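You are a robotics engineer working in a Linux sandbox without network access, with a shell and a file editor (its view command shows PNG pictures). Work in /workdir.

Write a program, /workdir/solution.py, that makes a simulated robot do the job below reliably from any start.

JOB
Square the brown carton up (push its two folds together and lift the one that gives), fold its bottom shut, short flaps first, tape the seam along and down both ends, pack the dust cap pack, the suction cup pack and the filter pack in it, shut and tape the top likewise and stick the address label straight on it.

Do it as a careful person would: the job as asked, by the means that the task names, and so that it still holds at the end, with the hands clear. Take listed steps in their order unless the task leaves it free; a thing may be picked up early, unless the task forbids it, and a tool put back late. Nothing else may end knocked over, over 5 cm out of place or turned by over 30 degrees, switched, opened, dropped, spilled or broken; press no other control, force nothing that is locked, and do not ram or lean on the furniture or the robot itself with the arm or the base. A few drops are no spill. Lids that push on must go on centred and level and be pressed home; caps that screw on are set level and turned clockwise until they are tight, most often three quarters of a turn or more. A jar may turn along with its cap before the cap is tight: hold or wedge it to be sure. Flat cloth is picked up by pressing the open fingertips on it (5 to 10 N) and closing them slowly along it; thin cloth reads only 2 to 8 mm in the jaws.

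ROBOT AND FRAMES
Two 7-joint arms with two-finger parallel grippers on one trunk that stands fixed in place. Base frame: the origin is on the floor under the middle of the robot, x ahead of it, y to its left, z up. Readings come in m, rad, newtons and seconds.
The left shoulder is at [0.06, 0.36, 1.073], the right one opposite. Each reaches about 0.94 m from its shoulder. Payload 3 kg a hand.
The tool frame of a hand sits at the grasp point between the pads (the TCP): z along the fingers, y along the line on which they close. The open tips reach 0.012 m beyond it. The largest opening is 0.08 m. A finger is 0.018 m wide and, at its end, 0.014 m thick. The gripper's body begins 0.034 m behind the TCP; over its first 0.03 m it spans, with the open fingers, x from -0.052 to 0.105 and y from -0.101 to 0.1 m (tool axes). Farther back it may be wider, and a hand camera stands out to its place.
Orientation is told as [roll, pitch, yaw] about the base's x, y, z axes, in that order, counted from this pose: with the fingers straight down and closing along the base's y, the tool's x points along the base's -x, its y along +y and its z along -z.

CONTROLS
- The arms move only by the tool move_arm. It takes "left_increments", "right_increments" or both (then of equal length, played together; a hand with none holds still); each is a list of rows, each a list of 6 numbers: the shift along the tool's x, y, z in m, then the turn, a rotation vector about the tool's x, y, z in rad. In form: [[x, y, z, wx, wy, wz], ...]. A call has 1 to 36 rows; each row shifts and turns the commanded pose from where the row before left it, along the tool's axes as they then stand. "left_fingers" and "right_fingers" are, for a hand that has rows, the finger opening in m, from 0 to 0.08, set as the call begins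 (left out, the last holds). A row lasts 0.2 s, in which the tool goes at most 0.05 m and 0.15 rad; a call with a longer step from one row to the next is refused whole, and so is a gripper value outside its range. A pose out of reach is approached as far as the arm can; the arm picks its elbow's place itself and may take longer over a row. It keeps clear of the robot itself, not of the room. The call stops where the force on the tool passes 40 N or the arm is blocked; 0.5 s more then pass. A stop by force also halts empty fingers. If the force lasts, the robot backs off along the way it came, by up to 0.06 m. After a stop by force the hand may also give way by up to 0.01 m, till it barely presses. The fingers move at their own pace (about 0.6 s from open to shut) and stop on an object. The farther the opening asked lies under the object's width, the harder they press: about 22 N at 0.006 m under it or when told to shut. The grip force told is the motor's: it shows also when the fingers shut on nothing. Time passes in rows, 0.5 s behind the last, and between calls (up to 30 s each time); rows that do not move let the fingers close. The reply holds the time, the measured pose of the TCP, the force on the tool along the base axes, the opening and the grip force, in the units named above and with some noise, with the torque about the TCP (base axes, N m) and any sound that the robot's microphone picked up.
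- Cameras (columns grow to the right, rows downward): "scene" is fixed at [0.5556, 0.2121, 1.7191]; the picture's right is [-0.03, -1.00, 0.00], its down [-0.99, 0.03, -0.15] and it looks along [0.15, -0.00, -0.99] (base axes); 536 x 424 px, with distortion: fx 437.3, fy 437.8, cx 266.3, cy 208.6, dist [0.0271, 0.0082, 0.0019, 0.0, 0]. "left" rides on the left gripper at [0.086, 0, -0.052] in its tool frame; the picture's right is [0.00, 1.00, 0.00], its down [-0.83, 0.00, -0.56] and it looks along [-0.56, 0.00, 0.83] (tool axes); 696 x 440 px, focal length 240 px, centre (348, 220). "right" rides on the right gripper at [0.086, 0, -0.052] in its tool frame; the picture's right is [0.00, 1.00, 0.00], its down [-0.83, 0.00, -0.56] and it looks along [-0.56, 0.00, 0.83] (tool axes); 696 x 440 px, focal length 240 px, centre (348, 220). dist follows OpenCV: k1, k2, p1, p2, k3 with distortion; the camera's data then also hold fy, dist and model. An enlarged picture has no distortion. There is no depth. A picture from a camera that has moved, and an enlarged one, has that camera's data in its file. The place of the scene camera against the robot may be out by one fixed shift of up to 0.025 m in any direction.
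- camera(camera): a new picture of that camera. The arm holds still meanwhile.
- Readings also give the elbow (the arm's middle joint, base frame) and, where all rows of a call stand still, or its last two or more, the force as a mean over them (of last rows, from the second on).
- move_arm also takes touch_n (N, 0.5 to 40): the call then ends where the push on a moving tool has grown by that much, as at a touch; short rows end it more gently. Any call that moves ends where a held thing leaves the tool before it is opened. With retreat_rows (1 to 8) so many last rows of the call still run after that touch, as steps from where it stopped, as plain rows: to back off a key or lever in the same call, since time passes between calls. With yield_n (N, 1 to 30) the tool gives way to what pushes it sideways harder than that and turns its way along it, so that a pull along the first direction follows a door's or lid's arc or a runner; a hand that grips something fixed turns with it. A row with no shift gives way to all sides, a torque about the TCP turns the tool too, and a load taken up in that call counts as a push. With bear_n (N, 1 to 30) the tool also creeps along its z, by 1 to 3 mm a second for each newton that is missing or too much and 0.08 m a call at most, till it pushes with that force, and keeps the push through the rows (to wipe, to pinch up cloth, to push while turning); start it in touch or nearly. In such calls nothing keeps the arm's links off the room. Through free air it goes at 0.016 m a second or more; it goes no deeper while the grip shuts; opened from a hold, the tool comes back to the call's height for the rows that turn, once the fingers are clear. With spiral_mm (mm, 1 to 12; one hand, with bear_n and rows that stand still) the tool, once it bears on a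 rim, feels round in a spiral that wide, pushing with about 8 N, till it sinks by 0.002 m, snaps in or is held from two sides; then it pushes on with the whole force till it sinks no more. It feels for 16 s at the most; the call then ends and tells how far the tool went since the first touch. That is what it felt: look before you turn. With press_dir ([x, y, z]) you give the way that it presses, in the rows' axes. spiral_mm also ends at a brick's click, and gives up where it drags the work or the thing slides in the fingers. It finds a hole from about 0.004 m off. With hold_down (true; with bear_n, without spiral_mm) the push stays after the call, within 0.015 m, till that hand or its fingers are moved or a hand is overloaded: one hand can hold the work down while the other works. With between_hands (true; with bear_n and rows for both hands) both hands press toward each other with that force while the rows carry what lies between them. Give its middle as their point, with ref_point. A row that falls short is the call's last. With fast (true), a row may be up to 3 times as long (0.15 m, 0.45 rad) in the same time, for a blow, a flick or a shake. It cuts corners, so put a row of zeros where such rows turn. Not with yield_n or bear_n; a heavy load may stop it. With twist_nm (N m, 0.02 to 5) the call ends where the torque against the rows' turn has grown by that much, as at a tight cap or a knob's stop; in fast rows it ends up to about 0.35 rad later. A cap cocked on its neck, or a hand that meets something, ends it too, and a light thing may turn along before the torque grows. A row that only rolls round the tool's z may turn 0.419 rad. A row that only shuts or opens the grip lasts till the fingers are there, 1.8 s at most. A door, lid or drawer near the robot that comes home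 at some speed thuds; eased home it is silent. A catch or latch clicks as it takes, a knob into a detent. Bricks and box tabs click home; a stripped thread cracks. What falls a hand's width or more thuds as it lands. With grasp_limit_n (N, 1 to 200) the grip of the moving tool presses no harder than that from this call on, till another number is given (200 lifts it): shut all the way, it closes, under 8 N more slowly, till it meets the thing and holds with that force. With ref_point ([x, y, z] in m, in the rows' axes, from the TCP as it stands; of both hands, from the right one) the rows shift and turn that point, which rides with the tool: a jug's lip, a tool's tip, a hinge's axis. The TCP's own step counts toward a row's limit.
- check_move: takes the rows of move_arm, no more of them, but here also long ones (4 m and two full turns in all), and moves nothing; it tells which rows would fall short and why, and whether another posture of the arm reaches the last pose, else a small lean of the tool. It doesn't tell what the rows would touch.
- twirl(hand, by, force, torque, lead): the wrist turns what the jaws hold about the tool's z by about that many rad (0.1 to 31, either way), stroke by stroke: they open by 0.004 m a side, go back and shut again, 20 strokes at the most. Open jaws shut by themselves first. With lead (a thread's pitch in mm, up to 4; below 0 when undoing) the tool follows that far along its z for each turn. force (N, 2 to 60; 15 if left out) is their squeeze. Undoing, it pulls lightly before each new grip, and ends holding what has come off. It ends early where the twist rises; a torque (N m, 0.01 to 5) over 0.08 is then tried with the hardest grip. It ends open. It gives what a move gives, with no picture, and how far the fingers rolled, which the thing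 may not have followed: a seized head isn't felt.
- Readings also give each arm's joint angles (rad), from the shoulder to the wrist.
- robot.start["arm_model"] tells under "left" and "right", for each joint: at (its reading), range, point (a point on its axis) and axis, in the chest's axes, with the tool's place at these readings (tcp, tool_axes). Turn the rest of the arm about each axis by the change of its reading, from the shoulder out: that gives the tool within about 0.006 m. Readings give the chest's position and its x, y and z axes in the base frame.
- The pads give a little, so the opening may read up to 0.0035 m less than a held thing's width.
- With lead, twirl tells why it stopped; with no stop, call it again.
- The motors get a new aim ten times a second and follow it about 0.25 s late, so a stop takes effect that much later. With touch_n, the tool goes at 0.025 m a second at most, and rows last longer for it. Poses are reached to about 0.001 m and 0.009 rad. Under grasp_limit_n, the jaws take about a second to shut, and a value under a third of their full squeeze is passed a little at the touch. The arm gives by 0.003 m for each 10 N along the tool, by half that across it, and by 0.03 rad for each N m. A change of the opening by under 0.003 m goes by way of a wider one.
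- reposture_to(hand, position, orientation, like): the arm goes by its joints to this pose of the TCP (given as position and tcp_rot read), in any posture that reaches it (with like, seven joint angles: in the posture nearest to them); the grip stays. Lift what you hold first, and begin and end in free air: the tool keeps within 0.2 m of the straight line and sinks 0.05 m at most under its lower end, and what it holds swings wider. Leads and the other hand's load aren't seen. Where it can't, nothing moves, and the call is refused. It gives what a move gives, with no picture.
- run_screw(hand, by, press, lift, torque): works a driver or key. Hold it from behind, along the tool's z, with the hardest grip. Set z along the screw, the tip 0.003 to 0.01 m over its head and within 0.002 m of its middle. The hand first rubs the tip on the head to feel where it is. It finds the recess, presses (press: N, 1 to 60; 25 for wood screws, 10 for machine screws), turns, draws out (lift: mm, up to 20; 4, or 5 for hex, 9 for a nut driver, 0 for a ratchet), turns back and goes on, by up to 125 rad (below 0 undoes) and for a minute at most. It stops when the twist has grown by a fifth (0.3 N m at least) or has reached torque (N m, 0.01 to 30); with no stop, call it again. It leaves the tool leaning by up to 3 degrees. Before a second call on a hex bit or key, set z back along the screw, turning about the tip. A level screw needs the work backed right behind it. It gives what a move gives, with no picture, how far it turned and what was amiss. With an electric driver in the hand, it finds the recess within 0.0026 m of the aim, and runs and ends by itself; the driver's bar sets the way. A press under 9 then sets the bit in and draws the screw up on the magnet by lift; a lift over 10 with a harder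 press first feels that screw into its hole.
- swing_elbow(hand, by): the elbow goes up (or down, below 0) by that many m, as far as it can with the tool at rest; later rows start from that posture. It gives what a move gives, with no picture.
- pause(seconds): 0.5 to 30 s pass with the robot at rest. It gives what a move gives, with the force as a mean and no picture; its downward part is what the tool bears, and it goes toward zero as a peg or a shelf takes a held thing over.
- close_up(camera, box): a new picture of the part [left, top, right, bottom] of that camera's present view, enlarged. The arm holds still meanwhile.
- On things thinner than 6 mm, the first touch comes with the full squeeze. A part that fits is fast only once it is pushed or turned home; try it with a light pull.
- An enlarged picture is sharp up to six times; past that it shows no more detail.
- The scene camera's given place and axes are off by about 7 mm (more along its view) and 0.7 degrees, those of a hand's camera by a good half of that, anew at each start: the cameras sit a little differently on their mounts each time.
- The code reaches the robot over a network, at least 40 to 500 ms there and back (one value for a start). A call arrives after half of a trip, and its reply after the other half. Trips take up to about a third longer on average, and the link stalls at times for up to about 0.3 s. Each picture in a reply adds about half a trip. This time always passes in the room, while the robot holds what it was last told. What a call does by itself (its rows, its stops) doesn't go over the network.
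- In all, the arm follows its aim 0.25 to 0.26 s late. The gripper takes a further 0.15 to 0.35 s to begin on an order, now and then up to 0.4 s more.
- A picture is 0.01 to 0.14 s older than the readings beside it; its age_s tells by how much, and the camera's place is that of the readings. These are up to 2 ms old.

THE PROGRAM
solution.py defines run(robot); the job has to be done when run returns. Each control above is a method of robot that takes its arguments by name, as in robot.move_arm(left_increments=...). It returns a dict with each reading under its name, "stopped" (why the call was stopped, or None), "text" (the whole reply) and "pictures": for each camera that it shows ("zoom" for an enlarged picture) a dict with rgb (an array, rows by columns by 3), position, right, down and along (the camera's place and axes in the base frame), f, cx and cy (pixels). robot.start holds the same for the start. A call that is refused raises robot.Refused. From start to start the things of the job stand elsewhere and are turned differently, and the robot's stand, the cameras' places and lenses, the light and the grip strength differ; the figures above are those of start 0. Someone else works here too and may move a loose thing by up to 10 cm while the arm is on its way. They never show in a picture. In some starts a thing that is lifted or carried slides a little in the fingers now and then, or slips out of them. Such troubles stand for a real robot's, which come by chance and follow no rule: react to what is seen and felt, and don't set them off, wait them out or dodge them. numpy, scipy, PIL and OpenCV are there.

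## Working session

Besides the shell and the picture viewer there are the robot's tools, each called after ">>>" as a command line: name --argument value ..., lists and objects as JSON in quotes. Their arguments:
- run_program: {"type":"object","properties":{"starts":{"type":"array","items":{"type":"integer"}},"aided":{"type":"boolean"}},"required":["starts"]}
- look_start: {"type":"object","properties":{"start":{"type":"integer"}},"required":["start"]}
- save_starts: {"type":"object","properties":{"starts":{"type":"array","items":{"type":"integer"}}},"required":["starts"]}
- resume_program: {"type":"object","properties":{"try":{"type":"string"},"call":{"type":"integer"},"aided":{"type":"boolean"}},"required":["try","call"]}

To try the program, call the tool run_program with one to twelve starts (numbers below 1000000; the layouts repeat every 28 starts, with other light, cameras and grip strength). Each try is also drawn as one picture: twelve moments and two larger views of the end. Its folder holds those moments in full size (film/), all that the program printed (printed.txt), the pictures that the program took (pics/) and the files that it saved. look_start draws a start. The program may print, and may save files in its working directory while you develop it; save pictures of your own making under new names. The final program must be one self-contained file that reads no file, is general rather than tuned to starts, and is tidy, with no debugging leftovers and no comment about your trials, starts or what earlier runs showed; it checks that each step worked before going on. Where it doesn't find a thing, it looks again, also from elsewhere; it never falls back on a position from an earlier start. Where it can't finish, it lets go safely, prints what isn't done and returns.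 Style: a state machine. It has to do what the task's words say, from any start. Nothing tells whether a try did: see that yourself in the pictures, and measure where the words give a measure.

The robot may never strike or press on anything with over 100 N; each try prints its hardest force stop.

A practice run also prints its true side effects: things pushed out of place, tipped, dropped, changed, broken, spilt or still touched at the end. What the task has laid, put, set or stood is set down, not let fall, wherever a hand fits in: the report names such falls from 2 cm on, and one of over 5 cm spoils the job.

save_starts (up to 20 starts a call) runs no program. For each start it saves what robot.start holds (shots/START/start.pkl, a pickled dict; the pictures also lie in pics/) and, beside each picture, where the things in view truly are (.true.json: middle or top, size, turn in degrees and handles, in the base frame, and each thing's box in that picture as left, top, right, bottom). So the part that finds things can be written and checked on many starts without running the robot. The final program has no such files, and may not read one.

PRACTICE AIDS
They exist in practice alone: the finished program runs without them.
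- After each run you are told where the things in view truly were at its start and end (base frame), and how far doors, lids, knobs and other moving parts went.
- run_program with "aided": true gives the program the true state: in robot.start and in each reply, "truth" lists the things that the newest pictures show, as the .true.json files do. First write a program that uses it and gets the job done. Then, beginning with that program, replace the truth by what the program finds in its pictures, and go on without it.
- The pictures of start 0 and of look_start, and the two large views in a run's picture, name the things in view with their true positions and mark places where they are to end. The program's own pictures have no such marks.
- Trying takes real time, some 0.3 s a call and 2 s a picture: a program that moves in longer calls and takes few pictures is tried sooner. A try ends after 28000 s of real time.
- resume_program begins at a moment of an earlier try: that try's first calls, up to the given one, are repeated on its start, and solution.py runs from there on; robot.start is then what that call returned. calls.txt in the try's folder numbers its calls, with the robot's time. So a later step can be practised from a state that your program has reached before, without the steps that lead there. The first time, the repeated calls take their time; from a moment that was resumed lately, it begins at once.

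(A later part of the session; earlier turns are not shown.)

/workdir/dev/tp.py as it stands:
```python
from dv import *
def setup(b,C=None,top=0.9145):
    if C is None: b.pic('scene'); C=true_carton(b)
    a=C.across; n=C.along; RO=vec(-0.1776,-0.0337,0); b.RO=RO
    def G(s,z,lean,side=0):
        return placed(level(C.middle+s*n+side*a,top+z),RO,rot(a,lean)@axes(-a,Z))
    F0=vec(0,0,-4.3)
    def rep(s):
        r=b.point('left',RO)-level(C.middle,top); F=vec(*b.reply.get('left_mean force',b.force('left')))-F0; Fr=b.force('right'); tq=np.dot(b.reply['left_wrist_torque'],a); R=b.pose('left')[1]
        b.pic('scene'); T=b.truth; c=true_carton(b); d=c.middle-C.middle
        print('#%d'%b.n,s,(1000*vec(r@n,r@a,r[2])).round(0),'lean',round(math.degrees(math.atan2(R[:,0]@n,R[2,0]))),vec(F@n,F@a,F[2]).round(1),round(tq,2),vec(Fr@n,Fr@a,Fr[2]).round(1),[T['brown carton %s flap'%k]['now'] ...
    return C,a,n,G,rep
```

```bash
cd /workdir; cat src/c_moves.py; cat src/d_things.py
```

```text
# ---------------------------------------------------------------- handling the carton

LONG, SHORT, WALL, FLAP, CARD = 0.2235, 0.153, 0.097, 0.075, 0.004
SHORT_CREASE, LONG_CREASE = 0.0445, 0.0485
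ON_FLAPS, ON_END, ON_BOTTOM = TABLE + 0.1235, TABLE + 0.1135, TABLE + 0.0505

ASKEW = 25

TIP = vec(0, 0, 0.012)
UPPER_EDGE, LOWER_EDGE = vec(-0.009, 0, 0.012), vec(0.009, 0, 0.012)
ROLLER = vec(-0.1866, -0.032, 0)


class Carton:
    """The squared carton: the middle of its walls, and the level direction along its long walls."""

    def __init__(self, middle, yaw):
        self.middle, self.yaw = np.array(middle, float), yaw
        self.along = heading(yaw)
        self.across = np.cross(Z, self.along)

    def at(self, along=0.0, across=0.0, up=0.0):
        return self.middle + along * self.along + across * self.across + up * Z


def side_axes(hand, across, toward, slant):
    """A hand at its side of the carton, pointing along `toward` and inward, its camera outside."""
    outward = SIDE[hand] * across
    return axes(toward * sin(slant) - outward * cos(slant), outward)


def both(pose_of, values):
    """The ways of both hands through pose_of(hand, value)."""
    return {hand: [pose_of(hand, value) for value in values] for hand in HANDS}


def sweep(first, last, step):
    return np.linspace(first, last, max(1, math.ceil(abs(last - first) / step)) + 1)[1:]


class Handling(Arms):

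    def carry(self, carton, goal, tip, grip=(0.0, 0.0)):
        """Squeezes the long walls between both hands and sets the carton down at the goal.

        On the way it is tipped away from the robot by `tip` degrees. `grip` is where it is held: along, up."""
        lean = -55 if tip else -10

        def grasp(hand, spread, lean=lean, rise=0.0):
            toward = -Z * cos(lean) - carton.along * sin(lean)
            point = carton.at(grip[0], SIDE[hand] * (SHORT / 2 + CARD / 2 + spread), grip[1] + rise)
            return placed(point, UPPER_EDGE, side_axes(hand, carton.across, toward, 42))

        self.move({h: [grasp(h, 0.06, lean / 2, 0.14), grasp(h, 0.035, rise=0.04), grasp(h, 0.018)] for h in HANDS}, fingers=0.04)
        self.move(both(grasp, [0.003]), step=0.003)
        squeeze = dict(bear_n=7, between_hands=True)
        self.shift_both(lambda h: 0 * Z, hold=10, **squeeze)
        held = {hand: self.pose(hand) for hand in HANDS}

        def carried(hand, state):
            middle, yaw, angle = state
            turn = rot(Z, yaw - carton.yaw) @ rot(carton.across, angle)
            return middle + turn @ (held[hand][0] - carton.middle), turn @ held[hand][1]

        high = TABLE + 0.18 if tip else carton.middle[2] + 0.015
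        way = [(level(carton.middle, high), carton.yaw, 0)]
        way += [(level(carton.middle + s * (goal.middle - carton.middle), high),
                 carton.yaw + s * (goal.yaw - carton.yaw), tip * s) for s in sweep(0, 1, 1 / 15)]
        self.move(both(carried, way + [(goal.at(up=0.008), goal.yaw, tip)]), step=0.015, **squeeze)
        for up in (0.003, 0.001, -0.001, -0.003, -0.005, -0.007):
            self.move(both(carried, [(goal.at(up=up), goal.yaw, tip)]), step=0.001, hold=3, **squeeze)
            if self.force('left')[2] + self.force('right')[2] > 2:
                break
        self.shift_both(lambda h: SIDE[h] * 0.012 * goal.across, step=0.003)
        self.shift_both(lambda h: SIDE[h] * 0.03 * goal.across + 0.09 * Z)

    def fold_short_flaps(self, carton):
        """Each hand bends one short flap in well past level, so that it springs back less."""
        def pose(hand, angle, reach=0.04, gap=0.0):
            outward, lean = SIDE[hand] * carton.along, np.interp(angle, [20, 90], [0, 15])
            R = axes(-Z * cos(lean) - outward * sin(lean), SIDE[hand] * carton.across)
            flap, normal = Z * cos(angle) - outward * sin(angle), outward * cos(angle) + Z * sin(angle)
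            gap += CARD / 2 + 0.007 * abs(sin(angle - 90 + lean))
            point = carton.at(SIDE[hand] * LONG / 2, 0, SHORT_CREASE) + reach * flap + gap * normal
            return placed(point, vec(0, -0.047 * np.sign(R[:, 1] @ outward), 0.012), R)

        self.move({h: [(level(self.pose(h)[0], carton.middle[2] + 0.19), None), pose(h, 0, 0.14, 0.014), pose(h, 0, 0.045, 0.014)]
                   for h in HANDS}, fingers=0.08)
        self.move(both(pose, sweep(-5, 124, 5)))
        self.call('pause', seconds=6)
        self.move(both(pose, sweep(124, 55, 8)))
        self.shift_both(lambda h: 0.09 * Z)
        self.dbg('short')

    def fold_long_flaps(self, carton, left_angle, along):
        """The left hand keeps the short flaps down until the right long flap covers them, then folds the other.

        The right hand ends on the seam, `along` from the middle, and keeps both flaps shut."""
        def pose(hand, angle, reach=0.055, gap=0.0, slant=43):
            outward = SIDE[hand] * carton.across
            flap, normal = Z * cos(angle) - outward * sin(angle), outward * cos(angle) + Z * sin(angle)
            R = side_axes(hand, rot(Z, -ASKEW if hand == 'right' else 0) @ carton.across, -Z, slant)
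            gap += CARD / 2 + (0.009 * abs(normal @ R[:, 0]) if reach < FLAP else 0)
            point = carton.at(along - 0.012, SIDE[hand] * SHORT / 2, LONG_CREASE) + reach * flap + gap * normal
            return placed(point, TIP + vec(0, -0.014 * np.sign(R[:, 1] @ carton.along), 0), R)

        def on_edge(angle, gap=0.0):
            return pose('right', angle, FLAP, gap, 50)

        def holding(up):
            return placed(carton.at(0, 0.05, SHORT_CREASE + CARD / 2 + up), UPPER_EDGE, side_axes('left', carton.across, -Z, 102))

        self.go('right', pose('right', 0, 0.11, 0.025), on_edge(0, 0.02), fingers=0.002)
        self.go('left', holding(0.13), holding(0.045), fingers=0.08)
        self.go('left', holding(-0.002), step=0.004)
        self.go('right', on_edge(0, -0.002), step=0.003)
        self.shift('right', 0 * Z, hold=5, bear_n=10, press=-Z)
        for first in (0, 15):
            offset = self.pose('right')[0] - on_edge(first)[0]
            self.go('right', *[(on_edge(a)[0] + offset, None) for a in sweep(first, first + 15, 2)],
                    bear_n=10, press=-Z * cos(first + 15) - carton.across * sin(first + 15))
        self.dbg('edge')
        self.go('left', holding(0.125), step=0.015)
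        self.go('left', pose('left', left_angle, 0.115, 0.035), pose('left', left_angle, gap=0.015), fingers=0.03)
        self.go('right', *[pose('right', a, np.interp(a, [32, 62], [FLAP, 0.06]), 0, np.interp(a, [32, 62], [50, 43]))
                           for a in sweep(32, 90, 3)])
        self.shift('right', 0 * Z, hold=6, bear_n=12, press=-Z, hold_down=True)
        self.dbg('right down')
        self.go('left', *[pose('left', a) for a in sweep(left_angle - 5, 92, 4)], hold=2)
        self.shift('left', 0 * Z, hold=6, bear_n=15, press=-Z, hold_down=True)
        self.dbg('left down')
        to_seam = (carton.middle - self.point('right', LOWER_EDGE)) @ carton.across
        self.shift('right', to_seam * carton.across, step=0.003, hold=2, bear_n=5, press=-Z, fingers=0.05)
        self.shift('right', 0 * Z, hold=8, bear_n=13, press=-Z, hold_down=True)
        self.shift('left', 0.02 * Z, step=0.004)
        self.shift('left', 0.1 * Z + 0.12 * carton.across)
        self.dbg('seam')

    def open_left_flap(self, carton):
        """Bends the left long flap outward to make room for a hand; the right hand steadies the carton."""
        def hook(angle, reach=0.055, gap=0.0):
            flap, normal = Z * cos(angle) + carton.across * sin(angle), Z * sin(angle) - carton.across * cos(angle)
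            point = carton.at(-0.02, SHORT / 2, LONG_CREASE) + reach * flap + (CARD / 2 + gap) * normal
            return placed(point, LOWER_EDGE, side_axes('left', carton.across, -Z, 70))

        def pinch(up):
            return carton.at(-0.03, -SHORT / 2, LONG_CREASE + FLAP + up), down(carton.yaw)

        self.move({'left': [hook(0, 0.13, 0.018), hook(0, 0.055, 0.018)], 'right': [pinch(0.05), pinch(-0.012)]}, fingers=0.03)
        self.grip('right', 0.0)
        self.shift('right', 0 * Z, hold=5, bear_n=6, press=-Z, hold_down=True)
        self.go('left', *[hook(a) for a in sweep(-10, 85, 5)])
        self.call('pause', seconds=5)
        self.go('left', *[hook(a) for a in sweep(85, 35, 10)], hook(35, 0.1, 0.04))
        self.grip('right', 0.03, 3)
        self.shift_both(lambda h: 0.08 * Z + (h == 'left') * 0.12 * carton.across)

    def lower_into(self, carton, along, roll, height):
        """Sets the held pack down in the carton, with the hand rolled toward the far end and its camera over the open flap."""
        R = rot(carton.across, -roll) @ rot(carton.along, 10) @ axes(-Z, carton.across)
        end = level(carton.at(along, 0.001 + 0.004 * roll / 35), height)
        lead = 0.01 * roll / 35 * carton.along
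        way = [(level(end + lead, 0.97), R), (level(end + lead, 0.85), R), (level(end, 0.835), R)]
        self.go('left', (level(self.pose('left')[0], 1.0), None), (level(end, 1.02), R))
        self.go('left', way[0])
        self.go('left', *way[1:], step=0.008)
        self.dbg('in')
        self.go('left', (end, R), step=0.002, touch_n=3)
        self.rep('down', ['left'])
        self.grip('left', self.gap('left') + 0.01, 4)
        self.go('left', *way[::-1], step=0.015)

    def lay_tape(self, carton, roller):
        """Runs the gun up the near wall, along the seam and down the far wall, and cuts the tape there.

        `roller` is the place of the gun's roller in the left tool frame. The right hand starts on the seam."""
        ahead, top = carton.along, LONG_CREASE + CARD / 2

        def gun(along, up, lean, across=0.0):
            return placed(carton.at(along, across, top + up), roller, rot(carton.across, lean) @ axes(-carton.across, Z))

        def where():
            offset = self.point('left', roller) - carton.at(up=top)
            return offset @ ahead, offset[2]

        def roll(along, up, lean, normal, newtons, rows=0, **options):
            """Rolls on while pressing on a face; `normal` is 0 for the top and -90 or 90 for the walls."""
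            self.go('left', gun(along, up, lean), step=0.004, turn=0.03, hold=rows, bear_n=newtons,
                    press=-Z * cos(normal) - ahead * sin(normal), **options)
            self.trace(carton, roller)

        def round_edge(first, leans):
            for normal, lean in zip((first + 15, first + 45, first + 75), leans):
                along, up = where()
                roll(along + 0.0085 * cos(normal), up - 0.0085 * sin(normal), lean, normal, 4.5, 2)

        self.go('left', gun(0, 0.05, -10, 0.18), gun(-0.15, 0.04, -15), gun(-0.145, -0.055, -15), turn=0.1)
        self.go('left', gun(-0.127, -0.055, -15), step=0.003)
        roll(-0.127, -0.055, -15, -90, 5, 14)
        near = where()[0]
        roll(near, -0.005, -15, -90, 5)
        round_edge(-90, (-15, -15, -15))
        roll(-0.085, where()[1], -15, 0, 8, 4, hold_down=True)
        self.shift('right', 0.025 * Z, step=0.005)
        self.shift('right', -0.065 * carton.across, step=0.02)
        self.shift('right', -0.021 * Z, step=0.004)
        self.shift('right', 0 * Z, hold=8, bear_n=14, press=-Z, hold_down=True)
        for along, lean in ((-0.03, 5), (0.04, 25), (near + 0.235, 45)):
            roll(along, where()[1], lean, 0, 7)
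        round_edge(0, (48, 51, 54))
        roll(where()[0], -0.06, 54, 90, 4.5)
        for lean in (42, 37, 32, 27):
            roll(where()[0], -0.06, lean, 90, 4, 3)
            if 'snap' in self.heard:
                break
        self.go('left', gun(where()[0] + 0.025, -0.055, lean), step=0.005)
        self.go('left', gun(0.15, 0.06, 30), gun(0.05, 0.08, 0, 0.22), step=0.025)
        self.shift('right', 0.02 * Z, step=0.005)
        self.shift('right', 0.12 * Z - 0.1 * carton.across - 0.1 * X)


# ---------------------------------------------------------------- choosing grasps

PACKS = {'dust cap pack': (0.085, 0.052, 0.04), 'suction cup pack': (0.08, 0.05, 0.036), 'filter pack': (0.09, 0.048, 0.032)}


class Grasp:
    """A grasp of a pack across its width, from above: pitched about the closing line, rolled about the pack's length."""

    def __init__(self, hand, pack, flip, pitch=0, roll=0, slide=0.0):
        self.hand, self.flip, self.pitch, self.slide = hand, flip, pitch, slide
        self.depth = 0.002 + 0.0003 * abs(roll) + 0.0001 * abs(pitch)
        self.opening = min(0.08, pack.size[1] + 0.018 + 0.0005 * abs(roll))
        self.effort = abs(pitch) / 30 + abs(roll) / 15 + abs(slide) / 0.04
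        p, R = self.on(pack)
        self.pose = p, rot(pack.along, roll) @ R

    def on(self, pack):
        """The tool's pose once the pack, at this place, lies true between the pads."""
        yaw = pack.yaw + self.flip
        p = pack.at(up=pack.size[2] / 2 - self.depth) - self.slide * heading(yaw)
        return p, rot(np.cross(Z, heading(yaw)), self.pitch) @ down(yaw)

    def cost(self, pose, obstacles):
        """Low for a plain grasp with room to spare; None if the hand cannot take this pose."""
        reach = min(reach_left(self.hand, pose), reach_left(self.hand, (pose[0] + 0.05 * Z, pose[1])))
        if reach < 0.005:
            return None
        points = hand_points(pose, self.opening)
        room = min([points[:, 2].min() - TABLE] + [block.distance(points) for block in obstacles])
        return None if room < 0.004 else self.effort + 150 * max(0, 0.013 - room) + 30 * max(0, 0.02 - reach)


def cheapest(options):
    """Of pairs (cost or None, choice), the choice that costs least."""
    options = [option for option in options if option[0] is not None]
    return min(options, key=lambda option: option[0])[1] if options else None


def plain_grasp(pack, obstacles, slide=0.0):
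    """An upright grasp by the left hand, fit for setting the pack into the carton."""
    grasps = [Grasp('left', pack, flip, slide=slide) for flip in (0, 180)]
    return cheapest((grasp.cost(grasp.pose, obstacles), grasp) for grasp in grasps)


def any_grasps(pack, obstacles):
    grasps = [Grasp(hand, pack, flip, pitch, roll, slide) for hand in HANDS for flip in (0, 180)
              for pitch in (0, -12, 12, -24, 24, -35, 35) for roll in (0, -10, 10, -20, 20) for slide in (0, -0.02, 0.02)]
    rated = [(grasp.cost(grasp.pose, obstacles), grasp) for grasp in grasps]
    return [grasp for cost, grasp in sorted((r for r in rated if r[0] is not None), key=lambda r: r[0])]
```

```bash
cd /workdir; cat dev/dv.py; cat dev/sq2.py; cat dev/sq3.py; cat solution.py
```

```text
import sys, glob
sys.path.insert(0,'/workdir/dev')
for _f in sorted(glob.glob('/workdir/src/[a-y]_*.py')): exec(compile(open(_f).read(),_f,'exec'))
import lib
np.set_printoptions(precision=4, suppress=True, linewidth=160)
class Dev(Handling):
    loud=False
    def __init__(s, robot):
        super().__init__(robot); s.truth={}; s.n=0; s.note(robot.start); s.sc=None
    def note(s,r):
        for t in r.get('truth',[]) or []: s.truth[t['name']]=t
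    def call(s,name,**kw):
        r=super().call(name,**kw); s.n+=1; s.note(r)
        for l in r['text'].split('\n'):
            if 'out of reach' in l: print('#%d'%s.n,l[:10],l[l.find('('):][:160])
            if 'heard' in l and (s.loud or 'rip' not in l): print('   #%d'%s.n,l[:80])
        return r
    def rep(s,tag,hands=HANDS,t=False):
        print('#%d'%s.n,tag,*[f"{h[0].upper()}{s.pose(h)[0]} F{s.force(h)}"+(f" T{s.reply[h+'_wrist_torque']} g{s.gap(h)}" if t else '') for h in hands],*[l[:100] for l in s.reply['text'].split('\n') if 'sound' in l or 'hear' in l])
    def ang(s,tag=''):
        print('#%d'%s.n,tag,' '.join('%s=%s'%(''.join(w[0] for w in n.split()[2:]),t['now']) for n,t in sorted(s.truth.items()) if 'now' in t and ('flap' in n or 'left' in n)),
              *[f"{n.split()[-2][0]}{t['centre']}" for n,t in sorted(s.truth.items()) if n.endswith('wall') or n=='brown carton'], s.truth.get('brown carton',{}).get('yaw'), s.truth.get('brown carton',{}).get('tilt'))
    def dbg(s,tag):
        keep=s.reply; F=[s.force(h) for h in HANDS]; snd=[l[:60] for l in s.reply['text'].split('\n') if 'hear' in l]; s.pic('scene'); T=s.truth; c=true_carton(s)
        print('#%d'%s.n,tag,'F',*[vec(f@c.along,f@c.across,f[2]).round(1) for f in F],' '.join('%s=%s'%(''.join(w[0] for w in n.split()[2:]),t['now']) for n,t in sorted(T.items()) if 'now' in t and ('flap' in n or 'left' in n)),c.middle.round(3),round(c.yaw,1),*snd)
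    def trace(s,C,RO):
        r=s.point('left',RO)-C.at(up=0.0505); F=vec(*s.reply.get('left_mean force',s.force('left')))+4.3*Z; R=s.pose('left')[1]; n,a=C.along,C.across
        print('#%d'%s.n,(1000*vec(r@n,r@a,r[2])).round(0),round(math.degrees(math.atan2(R[:,0]@n,R[2,0]))),vec(F@n,F@a,F[2]).round(1),round(np.dot(s.reply['left_wrist_torque'],a),2),*[l[6:40] for l in s.reply['text'].split('\n') if 'heard' in l])
    def pic(s,cam,name=None):
        p=s.call('camera',camera=cam)['pictures'][cam]
        if cam=='scene': s.sc=p
        if name: lib.save(name,p['rgb'])
        return p
    def around(s,p,size,name,cam='scene'):
        if cam=='scene': c=s.sc or s.pic('scene')
        else:
            q,R=s.pose(cam); c=dict(position=q+R@vec(.086,0,-.052),right=R@Y,down=R@vec(-.827,0,-.5625),along=R@vec(-.5625,0,.827),f=240.,cx=348.,cy=220.)
        u,v=lib.project(c,np.array(p,float)); k=c['f']*size/2/np.dot(np.array(p)-c['position'],c['along'])
        W,H=(536,424) if cam=='scene' else (696,440)
        z=s.call('close_up',camera=cam,box=[int(x) for x in (max(0,u-k*W/H),max(0,v-k),min(W,u+k*W/H),min(H,v+k))])['pictures']['zoom']
        if name: lib.save(name,z['rgb'])
        return z
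def dev(f):
    def run(robot):
        b=Dev(robot)
        try: f(b)
        except Trouble as e:
            print('TROUBLE',e,[l[:300] for l in b.reply['text'].split('\n') if 'reach' in l]); b.rep('at',t=True); b.ang(); b.pic('scene','zz')
        print('calls',b.n)
    return run
def movepack(b,name,to,yaw=0):
    t=b.truth[name]; c=np.array(t['centre']); y=wrap(t['yaw'],45,180); z=0.74+t['size'][2]-0.016
    b.go('right',(level(c,.86),down(y)),(level(c,z),None),fingers=0.08); b.grip('right',0.0)
    b.go('right',(level(c,.86),None),(level(to,.86),down(yaw)),(level(to,z+.001),None)); b.grip('right',0.08,3); b.shift('right',0.1*Z)
def true_carton(b):
    T=b.truth; g=lambda *ks: next((np.array(T[k]['centre']) for k in ks if k in T),None)
    f,k,l,r=g('brown carton'),g('brown carton back wall'),g('brown carton left wall'),g('brown carton right wall')
    if l is not None and r is not None and abs(l[2]-r[2])<.1: return Carton((l+r)/2,wrap(bearing(l-r),0,180))
    return Carton((f+k)/2,wrap(bearing(f-k)-90,0,180))
def take_gun(b,c,yaw):
    u=heading(yaw); gp=c-0.045*u-0.019*np.cross(Z,u)
    b.go('left',(level(gp,.95),down(yaw)),(level(gp,.8),None),fingers=0.05); b.go('left',(level(gp,.77),None))
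    b.grip('left',0.0,8); b.shift('left',0.1*Z,step=0.02)
def take_gun2(b,lift=0.1):
    g=b.truth['red tape gun']; c=vec(*g['centre']); yaw=g['yaw']; way=1 if g['tilt']<90 else -1
    u=heading(yaw); gp=c-(0.045 if way>0 else 0.075)*u-way*0.019*np.cross(Z,u)
    b.go('left',(level(gp,.9),down(yaw)),(level(gp,.82),None),fingers=0.05); b.go('left',(level(gp,.77 if way>0 else .767),None),step=0.02)
    b.grip('left',0.0,8); b.shift('left',lift*Z,step=0.02); return way
import sys; sys.path.insert(0,'/workdir/dev')
from dv import *
@dev
def run(b):
    b.go('left',(vec(0.5,0.5,1.0),down(0)))
    movepack(b,'dust cap pack',[0.58,-0.17],90)
    t=b.truth['brown carton inside']; yaw=t['yaw']; e=heading(yaw); n=np.cross(Z,e)
    c=level(np.array(t['top'])+0.042*n,0.74)
    Q=rot(Z,yaw+90); RR=Q@rot(X,42)@down(-90); EDGE=vec(0,0.04,0.0115)
    L=lambda p,tilt: placed(p,EDGE,Q@rot(X,-tilt)@down())
    def rep(s): print(s,b.point('left',EDGE),b.force('left'),b.force('right'),b.truth['brown carton left wall']['now'],b.truth['brown carton right wall']['centre'])
    fl=c-0.11*e; fr=c+0.26*e
    b.move(dict(left=[L(fl-0.012*e+0.1*Z,10),L(fl-0.012*e+0.012*Z,10)],right=[(fr+0.025*e+0.15*Z,RR),(fr+0.025*e+0.025*Z,RR)]),fingers=dict(left=0.08,right=0.04))
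    for h in HANDS:
        b.shift(h,-0.016*Z,step=0.001,touch_n=2); b.shift(h,(0.001 if h=='left' else 0.003)*Z)
    b.shift_both(lambda h: 0.026*e if h=='left' else -0.011*e,step=0.003)
    arc=lambda th: 0.22*(-e*cos(th)+Z*sin(th))
    rep(0); th0=0; tilt=lambda th: np.interp(th,[0,30,50,85],[10,20,20,4])
    def to(th):
        nonlocal th0
        p=b.point('left',EDGE); F=b.force('left')@unit(arc(th0)); want=np.interp(th,[16,28,80,90],[20,9,7,5])
        fix=-unit(arc(th))*np.clip(0.0006*(want-F),-.004,.004); k=max(3,int(abs(th-th0)/2))
        b.go('left',*[L(p+arc(th0+(th-th0)*s)-arc(th0)+s*fix,tilt(th0+(th-th0)*s)) for s in np.arange(1,k+1)/k]); th0=th
    for th in (1,3,6,9,12,15,19,24,30,38,46,54,62,70,78): to(th)
    if b.truth['brown carton left wall']['now']<70: return
    print(b.pose('right')[0]); b.shift('left',0*Z,hold=5,bear_n=8,press=-arc(80))
    b.shift('right',0.1*e+0.1*Z); b.shift('right',0.1*e+0.1*Z); rep('away'); th0=83
    for th in (95,107,116,123,112,100,90):
        p=b.point('left',EDGE)
        b.go('left',*[L(p+arc(a)-arc(th0),4) for a in np.linspace(th0,th,int(abs(th-th0)/1.5)+2)[1:]],hold=3,bear_n=6.5,press=-arc((th+th0)/2)); th0=th; rep('to %d'%th)
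    b.shift('left',0.02*Z,step=0.002,hold=5); rep('off')
    b.shift('left',0.03*Z-0.15*e)
    b.around(c+0.15*e+0.08*Z,0.45,'a3'); b.ang()
    print(b.truth.get('carton leaflet'))
import sys; sys.path.insert(0,'/workdir/dev')
from dv import *
@dev
def run(b):
    b.pic('scene'); e=heading(-89); Q=rot(Z,1);EDGE=vec(0,0.04,0.0115)
    L=lambda p,tilt: placed(p,EDGE,Q@rot(X,-tilt)@down())
    def rep(s): print(s,b.point('left',EDGE),b.force('left'),b.truth['brown carton left wall']['now'],b.truth['brown carton right wall']['centre'])
    arc=lambda th: 0.22*(-e*cos(th)+Z*sin(th))
    th0=126
    b.shift('left',arc(132)-arc(126),step=0.003); th0=132
    b.call('pause',seconds=30); rep('hold')
    for th in (120,105,90):
        p=b.point('left',EDGE)
        b.go('left',*[L(p+arc(a)-arc(th0),4) for a in np.linspace(th0,th,int(abs(th-th0)/1.5)+2)[1:]],hold=3,bear_n=3,press=-arc((th+th0)/2)); th0=th
        rep('to %d'%th)
    b.shift('left',0.012*Z,step=0.001); b.shift('left',0.05*Z); rep('free')
    # stand it up
    T=b.truth; K=(np.array(T['brown carton right wall']['centre'])+T['brown carton left wall']['centre'])/2
    n=heading(T['brown carton inside']['yaw']+90); a=np.cross(Z,n)
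    def both(c,n,lean,w):
        a=np.cross(Z,n); d=-Z*cos(lean)-n*sin(lean)
        return {h:placed(c+SIDE[h]*w*a,TIP,side_axes(h,a,d)) for h in HANDS}
    def seq(*ps): return {h:[p[h] for p in ps] for h in HANDS}
    c=K+0.02*Z
    b.move(seq(both(c+0.1*Z-0.05*n,n,-40,0.2),both(c,n,-65,0.13),both(c,n,-65,0.095)),fingers=0.04); b.rep('near'); b.ang()
    b.move(seq(both(c,n,-65,0.079)),step=0.003); b.rep('close')
    for h in HANDS: print(b.point(h,TIP))
    b.move(seq(both(c,n,-65,0.072)),step=0.001,hold=3); b.rep('close',t=True); b.ang()
    b.around(K,0.5,'a1')
import sys; sys.path.insert(0,'/workdir/dev')
from tp import *
@dev
def run(b):
    b.loud=True
    b.pic('scene'); C=true_carton(b); n=C.along; a=C.across
    top=0.0505; side=-0.028
    def rep(t,name=None,cam='left'):
        b.rep(t,HANDS); b.around(C.at(0,side,top+0.01),0.2,name,cam); g=b.truth['address label']; d=vec(*g['centre'])-C.at(up=top); print(vec(d@n,d@a,d[2]),g['yaw'],g['tilt'],g['foot_top_z'],b.gap('right'))
    def press(s,t,up): return placed(C.at(s,t,top+up),LOWER_EDGE,side_axes('left',rot(Z,-20)@a,-Z,48))
    b.grip('right',0.012,3); rep('open','a1')
    z=b.pose('right')[1][:,2]; b.shift('right',-0.025*z,step=0.003); rep('back','a2')
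    b.shift('right',-0.1*n+0.05*Z-0.1*a); rep('away','a3')
    b.go('right',lib.look_pose(C.at(0,side,top),0.2,unit(a-0.35*Z+0.3*n),Z)); rep('look','a4','right')
    b.shift('left',0.02*Z,step=0.005); rep('off','a5','right')
    b.shift('left',0.002*Z-0.02*Z,step=0.005); b.shift('left',0*Z,hold=5,bear_n=6,press=-Z)
    b.shift('left',-0.08*n,step=0.005,bear_n=6,press=-Z); rep('rubbed','a6','right')
    b.shift('left',0.02*Z,step=0.005); b.shift('left',0.08*Z+0.12*a); rep('off','a7','right'); b.around(C.at(0,side,top),0.2,'a8')
```

```bash
cd /workdir; cat dev/lib.py; cat dev/t1.py; cat dev/dry.py; cat dev/tp.py; cat dev/stand1.py; ls shots/0 shots/0/pics; cat shots/0/pics/*scene*.true.json | head -c 3500
```

```text
import numpy as np, cv2, math
from scipy.spatial.transform import Rotation as Rot
np.set_printoptions(precision=4, suppress=True, linewidth=160)
R0 = np.diag([-1., 1., -1.])
X, Y, Z = np.eye(3)
A = lambda *v: np.array(v, float)
rad = math.radians
def unit(v):
    v = np.asarray(v, float); return v / np.linalg.norm(v)
def rot(axis, deg): return Rot.from_rotvec(unit(axis) * rad(deg)).as_matrix()
def from_rpy(r): return Rot.from_euler('xyz', r).as_matrix() @ R0
def to_rpy(R): return Rot.from_matrix(R @ R0).as_euler('xyz')
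def frame(z, x=None, y=None):
    z = unit(z)
    if x is not None:
        x = unit(np.asarray(x, float) - z * np.dot(x, z)); y = np.cross(z, x)
    else:
        y = unit(np.asarray(y, float) - z * np.dot(y, z)); x = np.cross(y, z)
    return np.column_stack([x, y, z])
def down(yaw=0): return rot(Z, yaw) @ R0

class Abort(Exception): pass
def dev(f):
    def run(robot):
        b = Bot(robot, False)
        try: f(b)
        except Abort: pass
        print('calls', b.n)
    return run
class Bot:
    strict = True
    def __init__(s, robot, verbose=True):
        s.r = robot; s.last = robot.start; s.v = verbose; s.n = 0
        s.cmd = {h: s.pose(h) for h in ('left', 'right')}
        s.truth = {}
        s.note(s.last)
    def note(s, r):
        for t in r.get('truth', []) or []: s.truth[t['name']] = t
    def pose(s, h): return np.array(s.last[h + '_position'], float), from_rpy(s.last[h + '_tcp_rot'])
    def force(s, h): return np.array(s.last[h + '_wrist_force'])
    def gap(s, h): return s.last[h + '_finger_gap']
    def q(s, h): return np.array(s.last[h + '_joint angles'])
    def call(s, name, **kw):
        r = getattr(s.r, name)(**kw); s.n += 1; s.note(r)
        if 'left_position' in r: s.last = r
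        return r
    def show(s, tag, hands=('left', 'right')):
        r = s.last
        out = f"[{s.n}] t={r['time_s']} {tag}"
        for h in hands:
            out += f" | {h[0].upper()} p={np.array(r[h+'_position'])} F={r[h+'_wrist_force']} T={r[h+'_wrist_torque']} gap={r[h+'_finger_gap']}"
        extra = [l[:150] for l in r['text'].split('\n') if not l.startswith(('stops so', 'stopped in', 'time_s', 'left_', 'right_', 'chest', 'left joints', 'right joints'))]
        print(out, r['stopped'] or '', ' '.join(extra))
    def rows(s, h, way, counts):
        p, R = s.cmd[h]; out = []
        for (p1, R1), n in zip(way, counts):
            w = Rot.from_matrix(R.T @ R1).as_rotvec() / n; d = (p1 - p) / n
            for _ in range(n):
                out.append([float(v) for v in np.r_[R.T @ d, w]])
                R = R @ Rot.from_rotvec(w).as_matrix()
            p, R = p1, R1
        return out
    def go(s, left=None, right=None, step=0.04, turn=0.13, lf=None, rf=None, hold=0, tag='', **kw):
        ways = {}
        for h, w in (('left', left), ('right', right)):
            if w is None: continue
            if isinstance(w, tuple): w = [w]
            p, R = s.cmd[h]; full = []
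            for p1, R1 in w:
                p = p if p1 is None else np.array(p1, float); R = R if R1 is None else R1
                full.append((p, R))
            ways[h] = full
        m = max(len(w) for w in ways.values()); counts = [1] * m
        for h, w in ways.items():
            w += [w[-1]] * (m - len(w)); p, R = s.cmd[h]
            for i, (p1, R1) in enumerate(w):
                counts[i] = max(counts[i], math.ceil(np.linalg.norm(p1 - p) / step - 1e-6), math.ceil(Rot.from_matrix(R.T @ R1).magnitude() / turn - 1e-6))
                p, R = p1, R1
        rows = {h: s.rows(h, w, counts) + [[0.] * 6] * hold for h, w in ways.items()}
        N = sum(counts) + hold
        for i in range(0, N, 36):
            a = {h + '_increments': rows[h][i:i + 36] for h in rows}
            if i == 0:
                if lf is not None: a['left_fingers'] = lf
                if rf is not None: a['right_fingers'] = rf
            r = s.call('move_arm', **a, **kw)
            if r['stopped']: break
        for h, w in ways.items():
            p, R = s.pose(h)
            off = np.linalg.norm(p - w[-1][0]); offr = Rot.from_matrix(R.T @ w[-1][1]).magnitude()
            if r['stopped'] or 'bear_n' in kw or 'yield_n' in kw or off > 0.012 or offr > 0.08:
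                s.cmd[h] = (p, R)
                if s.v and not r['stopped']: print('   off', h, p - w[-1][0], round(offr, 3))
            else: s.cmd[h] = w[-1]
        if s.v: s.show(tag, list(ways))
        if s.strict and ((r['stopped'] and not ('touch_n' in kw and 'limit' not in r['stopped'])) or 'out of reach' in r['text']):
            s.show('ABORT ' + tag); s.pic('scene', 'zz'); raise Abort()
        return r
    def one(s, h, way, f=None, **kw):
        return s.go(**{h: way, h[0] + 'f': f}, **kw)
    def by(s, h, d, f=None, **kw):
        return s.one(h, (s.cmd[h][0] + np.array(d, float), None), f, **kw)
    def grip(s, h, f, n=5, **kw):
        return s.one(h, (None, None), f, hold=n - 1, **kw)
    def posture(s, h, p, R, like=None):
        kw = {} if like is None else dict(like=[float(v) for v in like])
        r = s.call('reposture_to', hand=h, position=[float(v) for v in p], orientation=[float(v) for v in to_rpy(R)], **kw)
        s.cmd[h] = s.pose(h)
        if s.v: s.show('posture', [h]); print('    q', s.q(h))
        return r
    def pic(s, cam, name=None):
        p = s.call('camera', camera=cam)['pictures'][cam]
        if name: cv2.imwrite(name + '.png', p['rgb'][:, :, ::-1])
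        return p
    def zoom(s, cam, box, name=None):
        p = s.call('close_up', camera=cam, box=[int(v) for v in box])['pictures']['zoom']
        if name: cv2.imwrite(name + '.png', p['rgb'][:, :, ::-1])
        return p
    def around(s, p, size, name=None, cam='scene'):
        c = s.r.start['pictures'].get('scene') if cam == 'scene' else None
        if c is None: c = s.scene if cam == 'scene' else s.handcam(cam)
        u, v = project(c, np.array(p, float)); k = c['f'] * size / 2 / np.dot(np.array(p) - c['position'], c['along'])
        W, H = (536, 424) if cam == 'scene' else (696, 440)
        return s.zoom(cam, [max(0, u - k * W / H), max(0, v - k), min(W, u + k * W / H), min(H, v + k)], name)
    def handcam(s, h):
        p, R = s.pose(h)
        return dict(position=p + R @ A(.086, 0, -.052), right=R @ Y, down=R @ A(-.827, 0, -.5625), along=R @ A(-.5625, 0, .827), f=240., cx=348., cy=220.)
    def parts(s, key='carton'):
        o = []
        for n, t in s.truth.items():
            if key in n:
                o.append(n.replace('brown carton', '').strip() + ':' + (str(t['now']) if 'now' in t else f"{t.get('centre', t.get('top'))} yaw {t.get('yaw')} tilt {t.get('tilt')}"))
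        print('   TRUTH', '; '.join(sorted(o)))

def project(c, P):
    d = np.asarray(P, float) - c['position']
    z = d @ c['along']; x = d @ c['right'] / z; y = d @ c['down'] / z
    if 'dist' in c:
        k1, k2, p1, p2, k3 = c['dist']; r2 = x * x + y * y; g = 1 + r2 * (k1 + r2 * (k2 + r2 * k3))
        x, y = x * g + 2 * p1 * x * y + p2 * (r2 + 2 * x * x), y * g + p1 * (r2 + 2 * y * y) + 2 * p2 * x * y
    return np.stack([c['f'] * x + c['cx'], c.get('fy', c['f']) * y + c['cy']], -1)
def look_pose(target, dist, direction, up):
    """TCP pose whose hand camera looks along direction at target; the picture's down is -up."""
    a = unit(direction); d = unit(-np.asarray(up, float) + a * np.dot(up, a)); r = np.cross(d, a)
    C = np.column_stack([r, d, a]); T = np.column_stack([Y, unit([-.827, 0, -.5625]), unit([-.5625, 0, .827])])
    R = C @ T.T
    return np.asarray(target, float) - a * dist - R @ A(.086, 0, -.052), R

def ortho(c, origin, ex, ey, size, res=0.0005):
    """The picture redrawn on the plane through origin; columns along ex, rows along ey, origin in the middle."""
    n, m = int(size[0] / res), int(size[1] / res)
    u, v = np.meshgrid((np.arange(n) - n / 2 + .5) * res, (np.arange(m) - m / 2 + .5) * res)
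    P = np.asarray(origin, float) + u[..., None] * np.asarray(ex, float) + v[..., None] * np.asarray(ey, float)
    uv = project(c, P).astype(np.float32)
    uv[(P - c['position']) @ c['along'] < 0.01] = -10
    return cv2.remap(c['rgb'], uv[..., 0], uv[..., 1], cv2.INTER_CUBIC)
def grid(im, res, step=0.01, big=5):
    im = im.copy(); m, n = im.shape[:2]; k = step / res
    for i in range(-60, 61):
        col = (255, 255, 0) if i == 0 else (0, 255, 255) if i % big == 0 else (120, 120, 120)
        o = im.copy()
        cv2.line(o, (int(n / 2 + i * k), 0), (int(n / 2 + i * k), m), col, 1); cv2.line(o, (0, int(m / 2 + i * k)), (n, int(m / 2 + i * k)), col, 1)
        im = cv2.addWeighted(o, .5, im, .5, 0)
    return im
def save(name, im): cv2.imwrite(name + '.png', np.ascontiguousarray(im[:, :, ::-1]))
def load(path):
    import json
    c = {k: np.array(v) if isinstance(v, list) else v for k, v in json.load(open(path + '.json')).items()}
    c['rgb'] = cv2.imread(path + '.png')[:, :, ::-1].copy(); return c
def wrap(a, mid=0, period=360): return (a - mid + period / 2) % period - period / 2 + mid
def movepack(b, name, to, yaw=0):
    t = b.truth[name]; c = np.array(t['centre']); y = wrap(t['yaw'], 45, 180); z = 0.74 + t['size'][2] - 0.016
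    b.go(right=[([c[0], c[1], 0.86], down(y)), ([c[0], c[1], z], None)], rf=0.08)
    b.grip('right', 0.0)
    b.go(right=[([c[0], c[1], 0.86], None), ([to[0], to[1], 0.86], down(yaw)), ([to[0], to[1], z + 0.001], None)])
    b.grip('right', 0.08, 3); b.by('right', [0, 0, 0.1])
def ang(b): return ' '.join('%s=%s' % (''.join(w[0] for w in n.split()[2:]), t['now']) for n, t in sorted(b.truth.items()) if 'now' in t and ('flap' in n or 'left' in n))
import sys; sys.path.insert(0,'/workdir/dev')
from lib import *
import json,glob,pickle
def truth(s):
    T={}
    for f in glob.glob(f'/workdir/shots/{s}/pics/*.true.json'):
        d=json.load(open(f)); d=d if isinstance(d,list) else d.get('things',d)
        for t in d: T[t['name']]=t
    return T
if __name__=='__main__':
  for s in range(8):
    a,b=truth(s),truth(s+28)
    print(s,[(k[:6],(np.array(b[k].get('centre',b[k].get('top')))-a[k].get('centre',a[k].get('top'))).round(3).tolist(),b[k]['yaw']-a[k]['yaw']) for k in ('address label','brown carton inside','filter pack') if k in a and k in b])
  ims=[]
  for s in range(36):
    c=pickle.load(open(f'/workdir/shots/{s}/start.pkl','rb'))['pictures']['scene']; c={k:np.array(v) if isinstance(v,list) else v for k,v in c.items()}
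    im=ortho(c,[0.55,0.3,0.74],-Y,-X,(1.2,0.16),0.002); im[40,::4]=(0,255,255); ims.append(im)
  save('/workdir/view/a',np.vstack([np.hstack(ims[i:i+3]) for i in range(0,36,3)]))
from dv import *
class DryRobot:
    class Refused(Exception): pass
    def __init__(s):
        s.P={'left':[vec(.45,.45,1.05),down(0)],'right':[vec(.5,-.2,1.05),down(0)]}; s.g={'left':.08,'right':.08}; s.log=[]; s.tag=''; s.start=s.reply()
    def reply(s):
        r=dict(stopped=None,text='',time_s=0)
        for h,(p,R) in s.P.items():
            r.update({h+'_position':list(p),h+'_tcp_rot':list(Rotation.from_matrix(R@FINGERS_DOWN).as_euler('xyz')),h+'_wrist_force':[0,0,2.],h+'_finger_gap':s.g[h],h+'_wrist_torque':[0,0,0]})
        return r
    def move_arm(s,**k):
        for h in HANDS:
            s.g[h]=k.get(h+'_fingers',s.g[h])
            for row in k.get(h+'_increments',[]):
                p,R=s.P[h]; s.P[h]=[p+R@row[:3],R@Rotation.from_rotvec(row[3:]).as_matrix()]; s.log.append((s.tag,h,*s.P[h],s.g[h]))
        return s.reply()
    def pause(s,**k): return s.reply()
class Dry(Handling):
    def dbg(s,t): pass
    def rep(s,*a,**k): pass
def report(r,tags=None):
    out={}
    for tag,h,p,R,g in r.log:
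        o=out.setdefault((tag,h),[9,9]); o[0]=min(o[0],reach_left(h,(p,R))); o[1]=min(o[1],hand_points((p,R),g)[:,2].min())
    for k,v in out.items(): print(k,'reach %.3f lowest %.3f'%tuple(v))
def lowmap(r,name='/workdir/view/a.png',blocks=()):
    S=1000; im=np.full((600,1100,3),255,np.uint8); px=lambda p:(int((0.8-p[1])*S),int((1.05-p[0])*S))
    for lim,col in ((0.83,(200,230,200)),(0.79,(120,120,255))):
        for tag,h,p,R,g in r.log:
            P=hand_points((p,R),g)
            for q in P[P[:,2]<lim]: cv2.circle(im,px(q),5,col,-1)
    for x in np.arange(0.5,1.01,0.1): cv2.line(im,px((x,0.8)),px((x,-0.3)),(180,180,180),1); cv2.putText(im,'%.1f'%x,px((x,0.8)),0,.4,(0,0,0))
    for y in np.arange(-0.2,0.71,0.1): cv2.line(im,px((0.45,y)),px((1.05,y)),(180,180,180),1); cv2.putText(im,'%.1f'%y,px((0.46,y)),0,.4,(0,0,0))
    for b in blocks: cv2.polylines(im,[np.array([px(b.at(u*b.size[0]/2,v*b.size[1]/2)) for u,v in((1,1),(1,-1),(-1,-1),(-1,1))])],True,(0,0,0),1)
    cv2.imwrite(name,im)
from dv import *
def setup(b,C=None,top=0.9145):
    if C is None: b.pic('scene'); C=true_carton(b)
    a=C.across; n=C.along; RO=vec(-0.1776,-0.0337,0); b.RO=RO
    def G(s,z,lean,side=0):
        return placed(level(C.middle+s*n+side*a,top+z),RO,rot(a,lean)@axes(-a,Z))
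    F0=vec(0,0,-4.3)
    def rep(s):
        r=b.point('left',RO)-level(C.middle,top); F=vec(*b.reply.get('left_mean force',b.force('left')))-F0; Fr=b.force('right'); tq=np.dot(b.reply['left_wrist_torque'],a); R=b.pose('left')[1]
        b.pic('scene'); T=b.truth; c=true_carton(b); d=c.middle-C.middle
        print('#%d'%b.n,s,(1000*vec(r@n,r@a,r[2])).round(0),'lean',round(math.degrees(math.atan2(R[:,0]@n,R[2,0]))),vec(F@n,F@a,F[2]).round(1),round(tq,2),vec(Fr@n,Fr@a,Fr[2]).round(1),[T['brown carton %s flap'%k]['now'] for k in ('back bottom','front bottom')],(1000*vec(d@n,d@a)).round(0),round(c.yaw-C.yaw,1))
    return C,a,n,G,rep
import sys; sys.path.insert(0,'/workdir/dev')
from dv import *
@dev
def run(b):
    b.pic('scene')
    K=vec(.6465,.184,.853); n=heading(4.2); a=np.cross(Z,n)
    def both(c,n,lean,w):
        a=np.cross(Z,n); d=-Z*cos(lean)-n*sin(lean)
        return {h:placed(c+SIDE[h]*w*a,TIP,side_axes(h,a,d)) for h in HANDS}
    def seq(*ps): return {h:[p[h] for p in ps] for h in HANDS}
    c=K+0.02*Z
    b.shift('left',0.2*a)
    b.move(seq(both(c+0.1*Z-0.03*n,n,-40,0.2),both(c,n,-65,0.13),both(c,n,-65,0.095)),fingers=0.04); b.rep('near'); b.ang()
    b.move(seq(both(c,n,-65,0.082)),step=0.003); b.rep('close')
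    b.shift_both(lambda h:0*Z,hold=10,bear_n=7,between_hands=True); b.rep('squeeze',t=True); b.ang()
    for h in HANDS: print(b.point(h,TIP))
    b.around(K,0.5,'a1')
    def carry(ways,**k):
        P={h:b.pose(h) for h in HANDS}
        b.move({h:[(K1+T@(P[h][0]-K),T@P[h][1]) for K1,T in ways] for h in HANDS},bear_n=7,between_hands=True,**k)
    K2=vec(.64,.2,.92)
    carry([(level(K,.92),np.eye(3))]+[(K2,rot(a,t)) for t in range(6,91,6)]+[(level(K2,.872),rot(a,90))],step=0.015); b.rep('turned',t=True); b.pic('scene'); b.ang()
    for i in range(5):
        b.shift_both(lambda h:-0.003*Z,step=0.001,hold=3); b.rep('down')
        if b.force('left')[2]+b.force('right')[2]>3: break
    b.shift_both(lambda h:SIDE[h]*0.03*a,step=0.004); b.around(K2,0.5,'a2'); b.ang()
    b.pic('left','a3'); b.pic('right','a4')
shots/0:
pics
start.pkl

shots/0/pics:
000_left.json
000_left.png
000_left.true.json
000_right.json
000_right.png
000_right.true.json
000_scene.json
000_scene.png
000_scene.true.json
{"time_s": 0.0, "things": [{"name": "brown carton", "centre": [0.686, 0.379, 0.742], "size": [0.22, 0.096, 0.004], "yaw": -57.0, "tilt": 0, "foot_top_z": [0.74, 0.743]}, {"name": "dust cap pack", "centre": [0.656, 0.03, 0.76], "size": [0.085, 0.052, 0.04], "yaw": -29.0, "tilt": 0, "foot_top_z": [0.74, 0.78], "box": [318, 203, 359, 250]}, {"name": "brown carton inside", "top": [0.65, 0.356, 0.818], "size": [0.208, 0.138], "yaw": -57.0}, {"name": "suction cup pack", "centre": [0.898, 0.153, 0.758], "size": [0.08, 0.05, 0.036], "yaw": -148.0, "tilt": 0, "foot_top_z": [0.74, 0.776], "box": [261, 101, 298, 145]}, {"name": "filter pack", "centre": [0.612, -0.077, 0.756], "size": [0.09, 0.048, 0.032], "yaw": 0.0, "tilt": 0, "foot_top_z": [0.74, 0.772], "box": [373, 224, 401, 267]}, {"name": "address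 label", "centre": [0.841, -0.001, 0.815], "size": [0.076, 0.114, 0.0], "yaw": -83.0, "tilt": 0, "foot_top_z": [0.814, 0.816], "box": [331, 111, 374, 166]}, {"name": "brown carton left bottom flap", "centre": [0.598, 0.364, 0.748], "handles": [[0.586, 0.327, 0.749]], "moves": "turns", "axis": [0.55, -0.84, 0.03], "pivot": [0.629, 0.384, 0.748], "now": 0.0, "shut_open": [90.0, 0.0], "box": [152, 225, 225, 291]}, {"name": "brown carton front bottom flap", "centre": [0.613, 0.332, 0.742], "handles": [[0.569, 0.346, 0.742]], "moves": "turns", "axis": [-0.55, 0.84, 0.0], "pivot": [0.645, 0.353, 0.742], "now": 0.0, "shut_open": [90.0, 0.0], "box": [171, 226, 252, 291]}, {"name": "brown carton left wall", "centre": [0.667, 0.409, 0.748], "moves": "turns", "axis": [-0.84, -0.55, 0.0], "pivot": [0.708, 0.346, 0.749], "now": 2.0, "shut_open": [90.0, 0.0], "box": [130, 192, 207, 263]}, {"name": "brown carton right bottom flap", "centre": [0.718, 0.179, 0.744], "handles": [[0.68, 0.183, 0.744]], "moves": "turns", "axis": [-0.55, 0.84, -0.03], "pivot": [0.75, 0.2, 0.744], "now": -0.0, "shut_open": [90.0, 0.0]}, {"name": "brown carton back bottom flap", "centre": [0.695, 0.206, 0.751], "handles": [[0.69, 0.16, 0.751]], "moves": "turns", "axis": [0.55, -0.84, 0.0], "pivot": [0.727, 0.227, 0.751], "now": 0.0, "shut_open": [90.0, 0.0], "box": [209, 172, 306, 252]}, {"name": "brown carton left top flap", "centre": [0.736, 0.454, 0.748], "handles": [[0.761, 0.47, 0.748]], "moves": "turns", "axis": [-0.55, 0.84, -0.03], "pivot": [0.704, 0.433, 0.748], "now": 0.0, "shut_open": [90.0, 0.0], "box": [113, 166, 184, 228]}]}
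```

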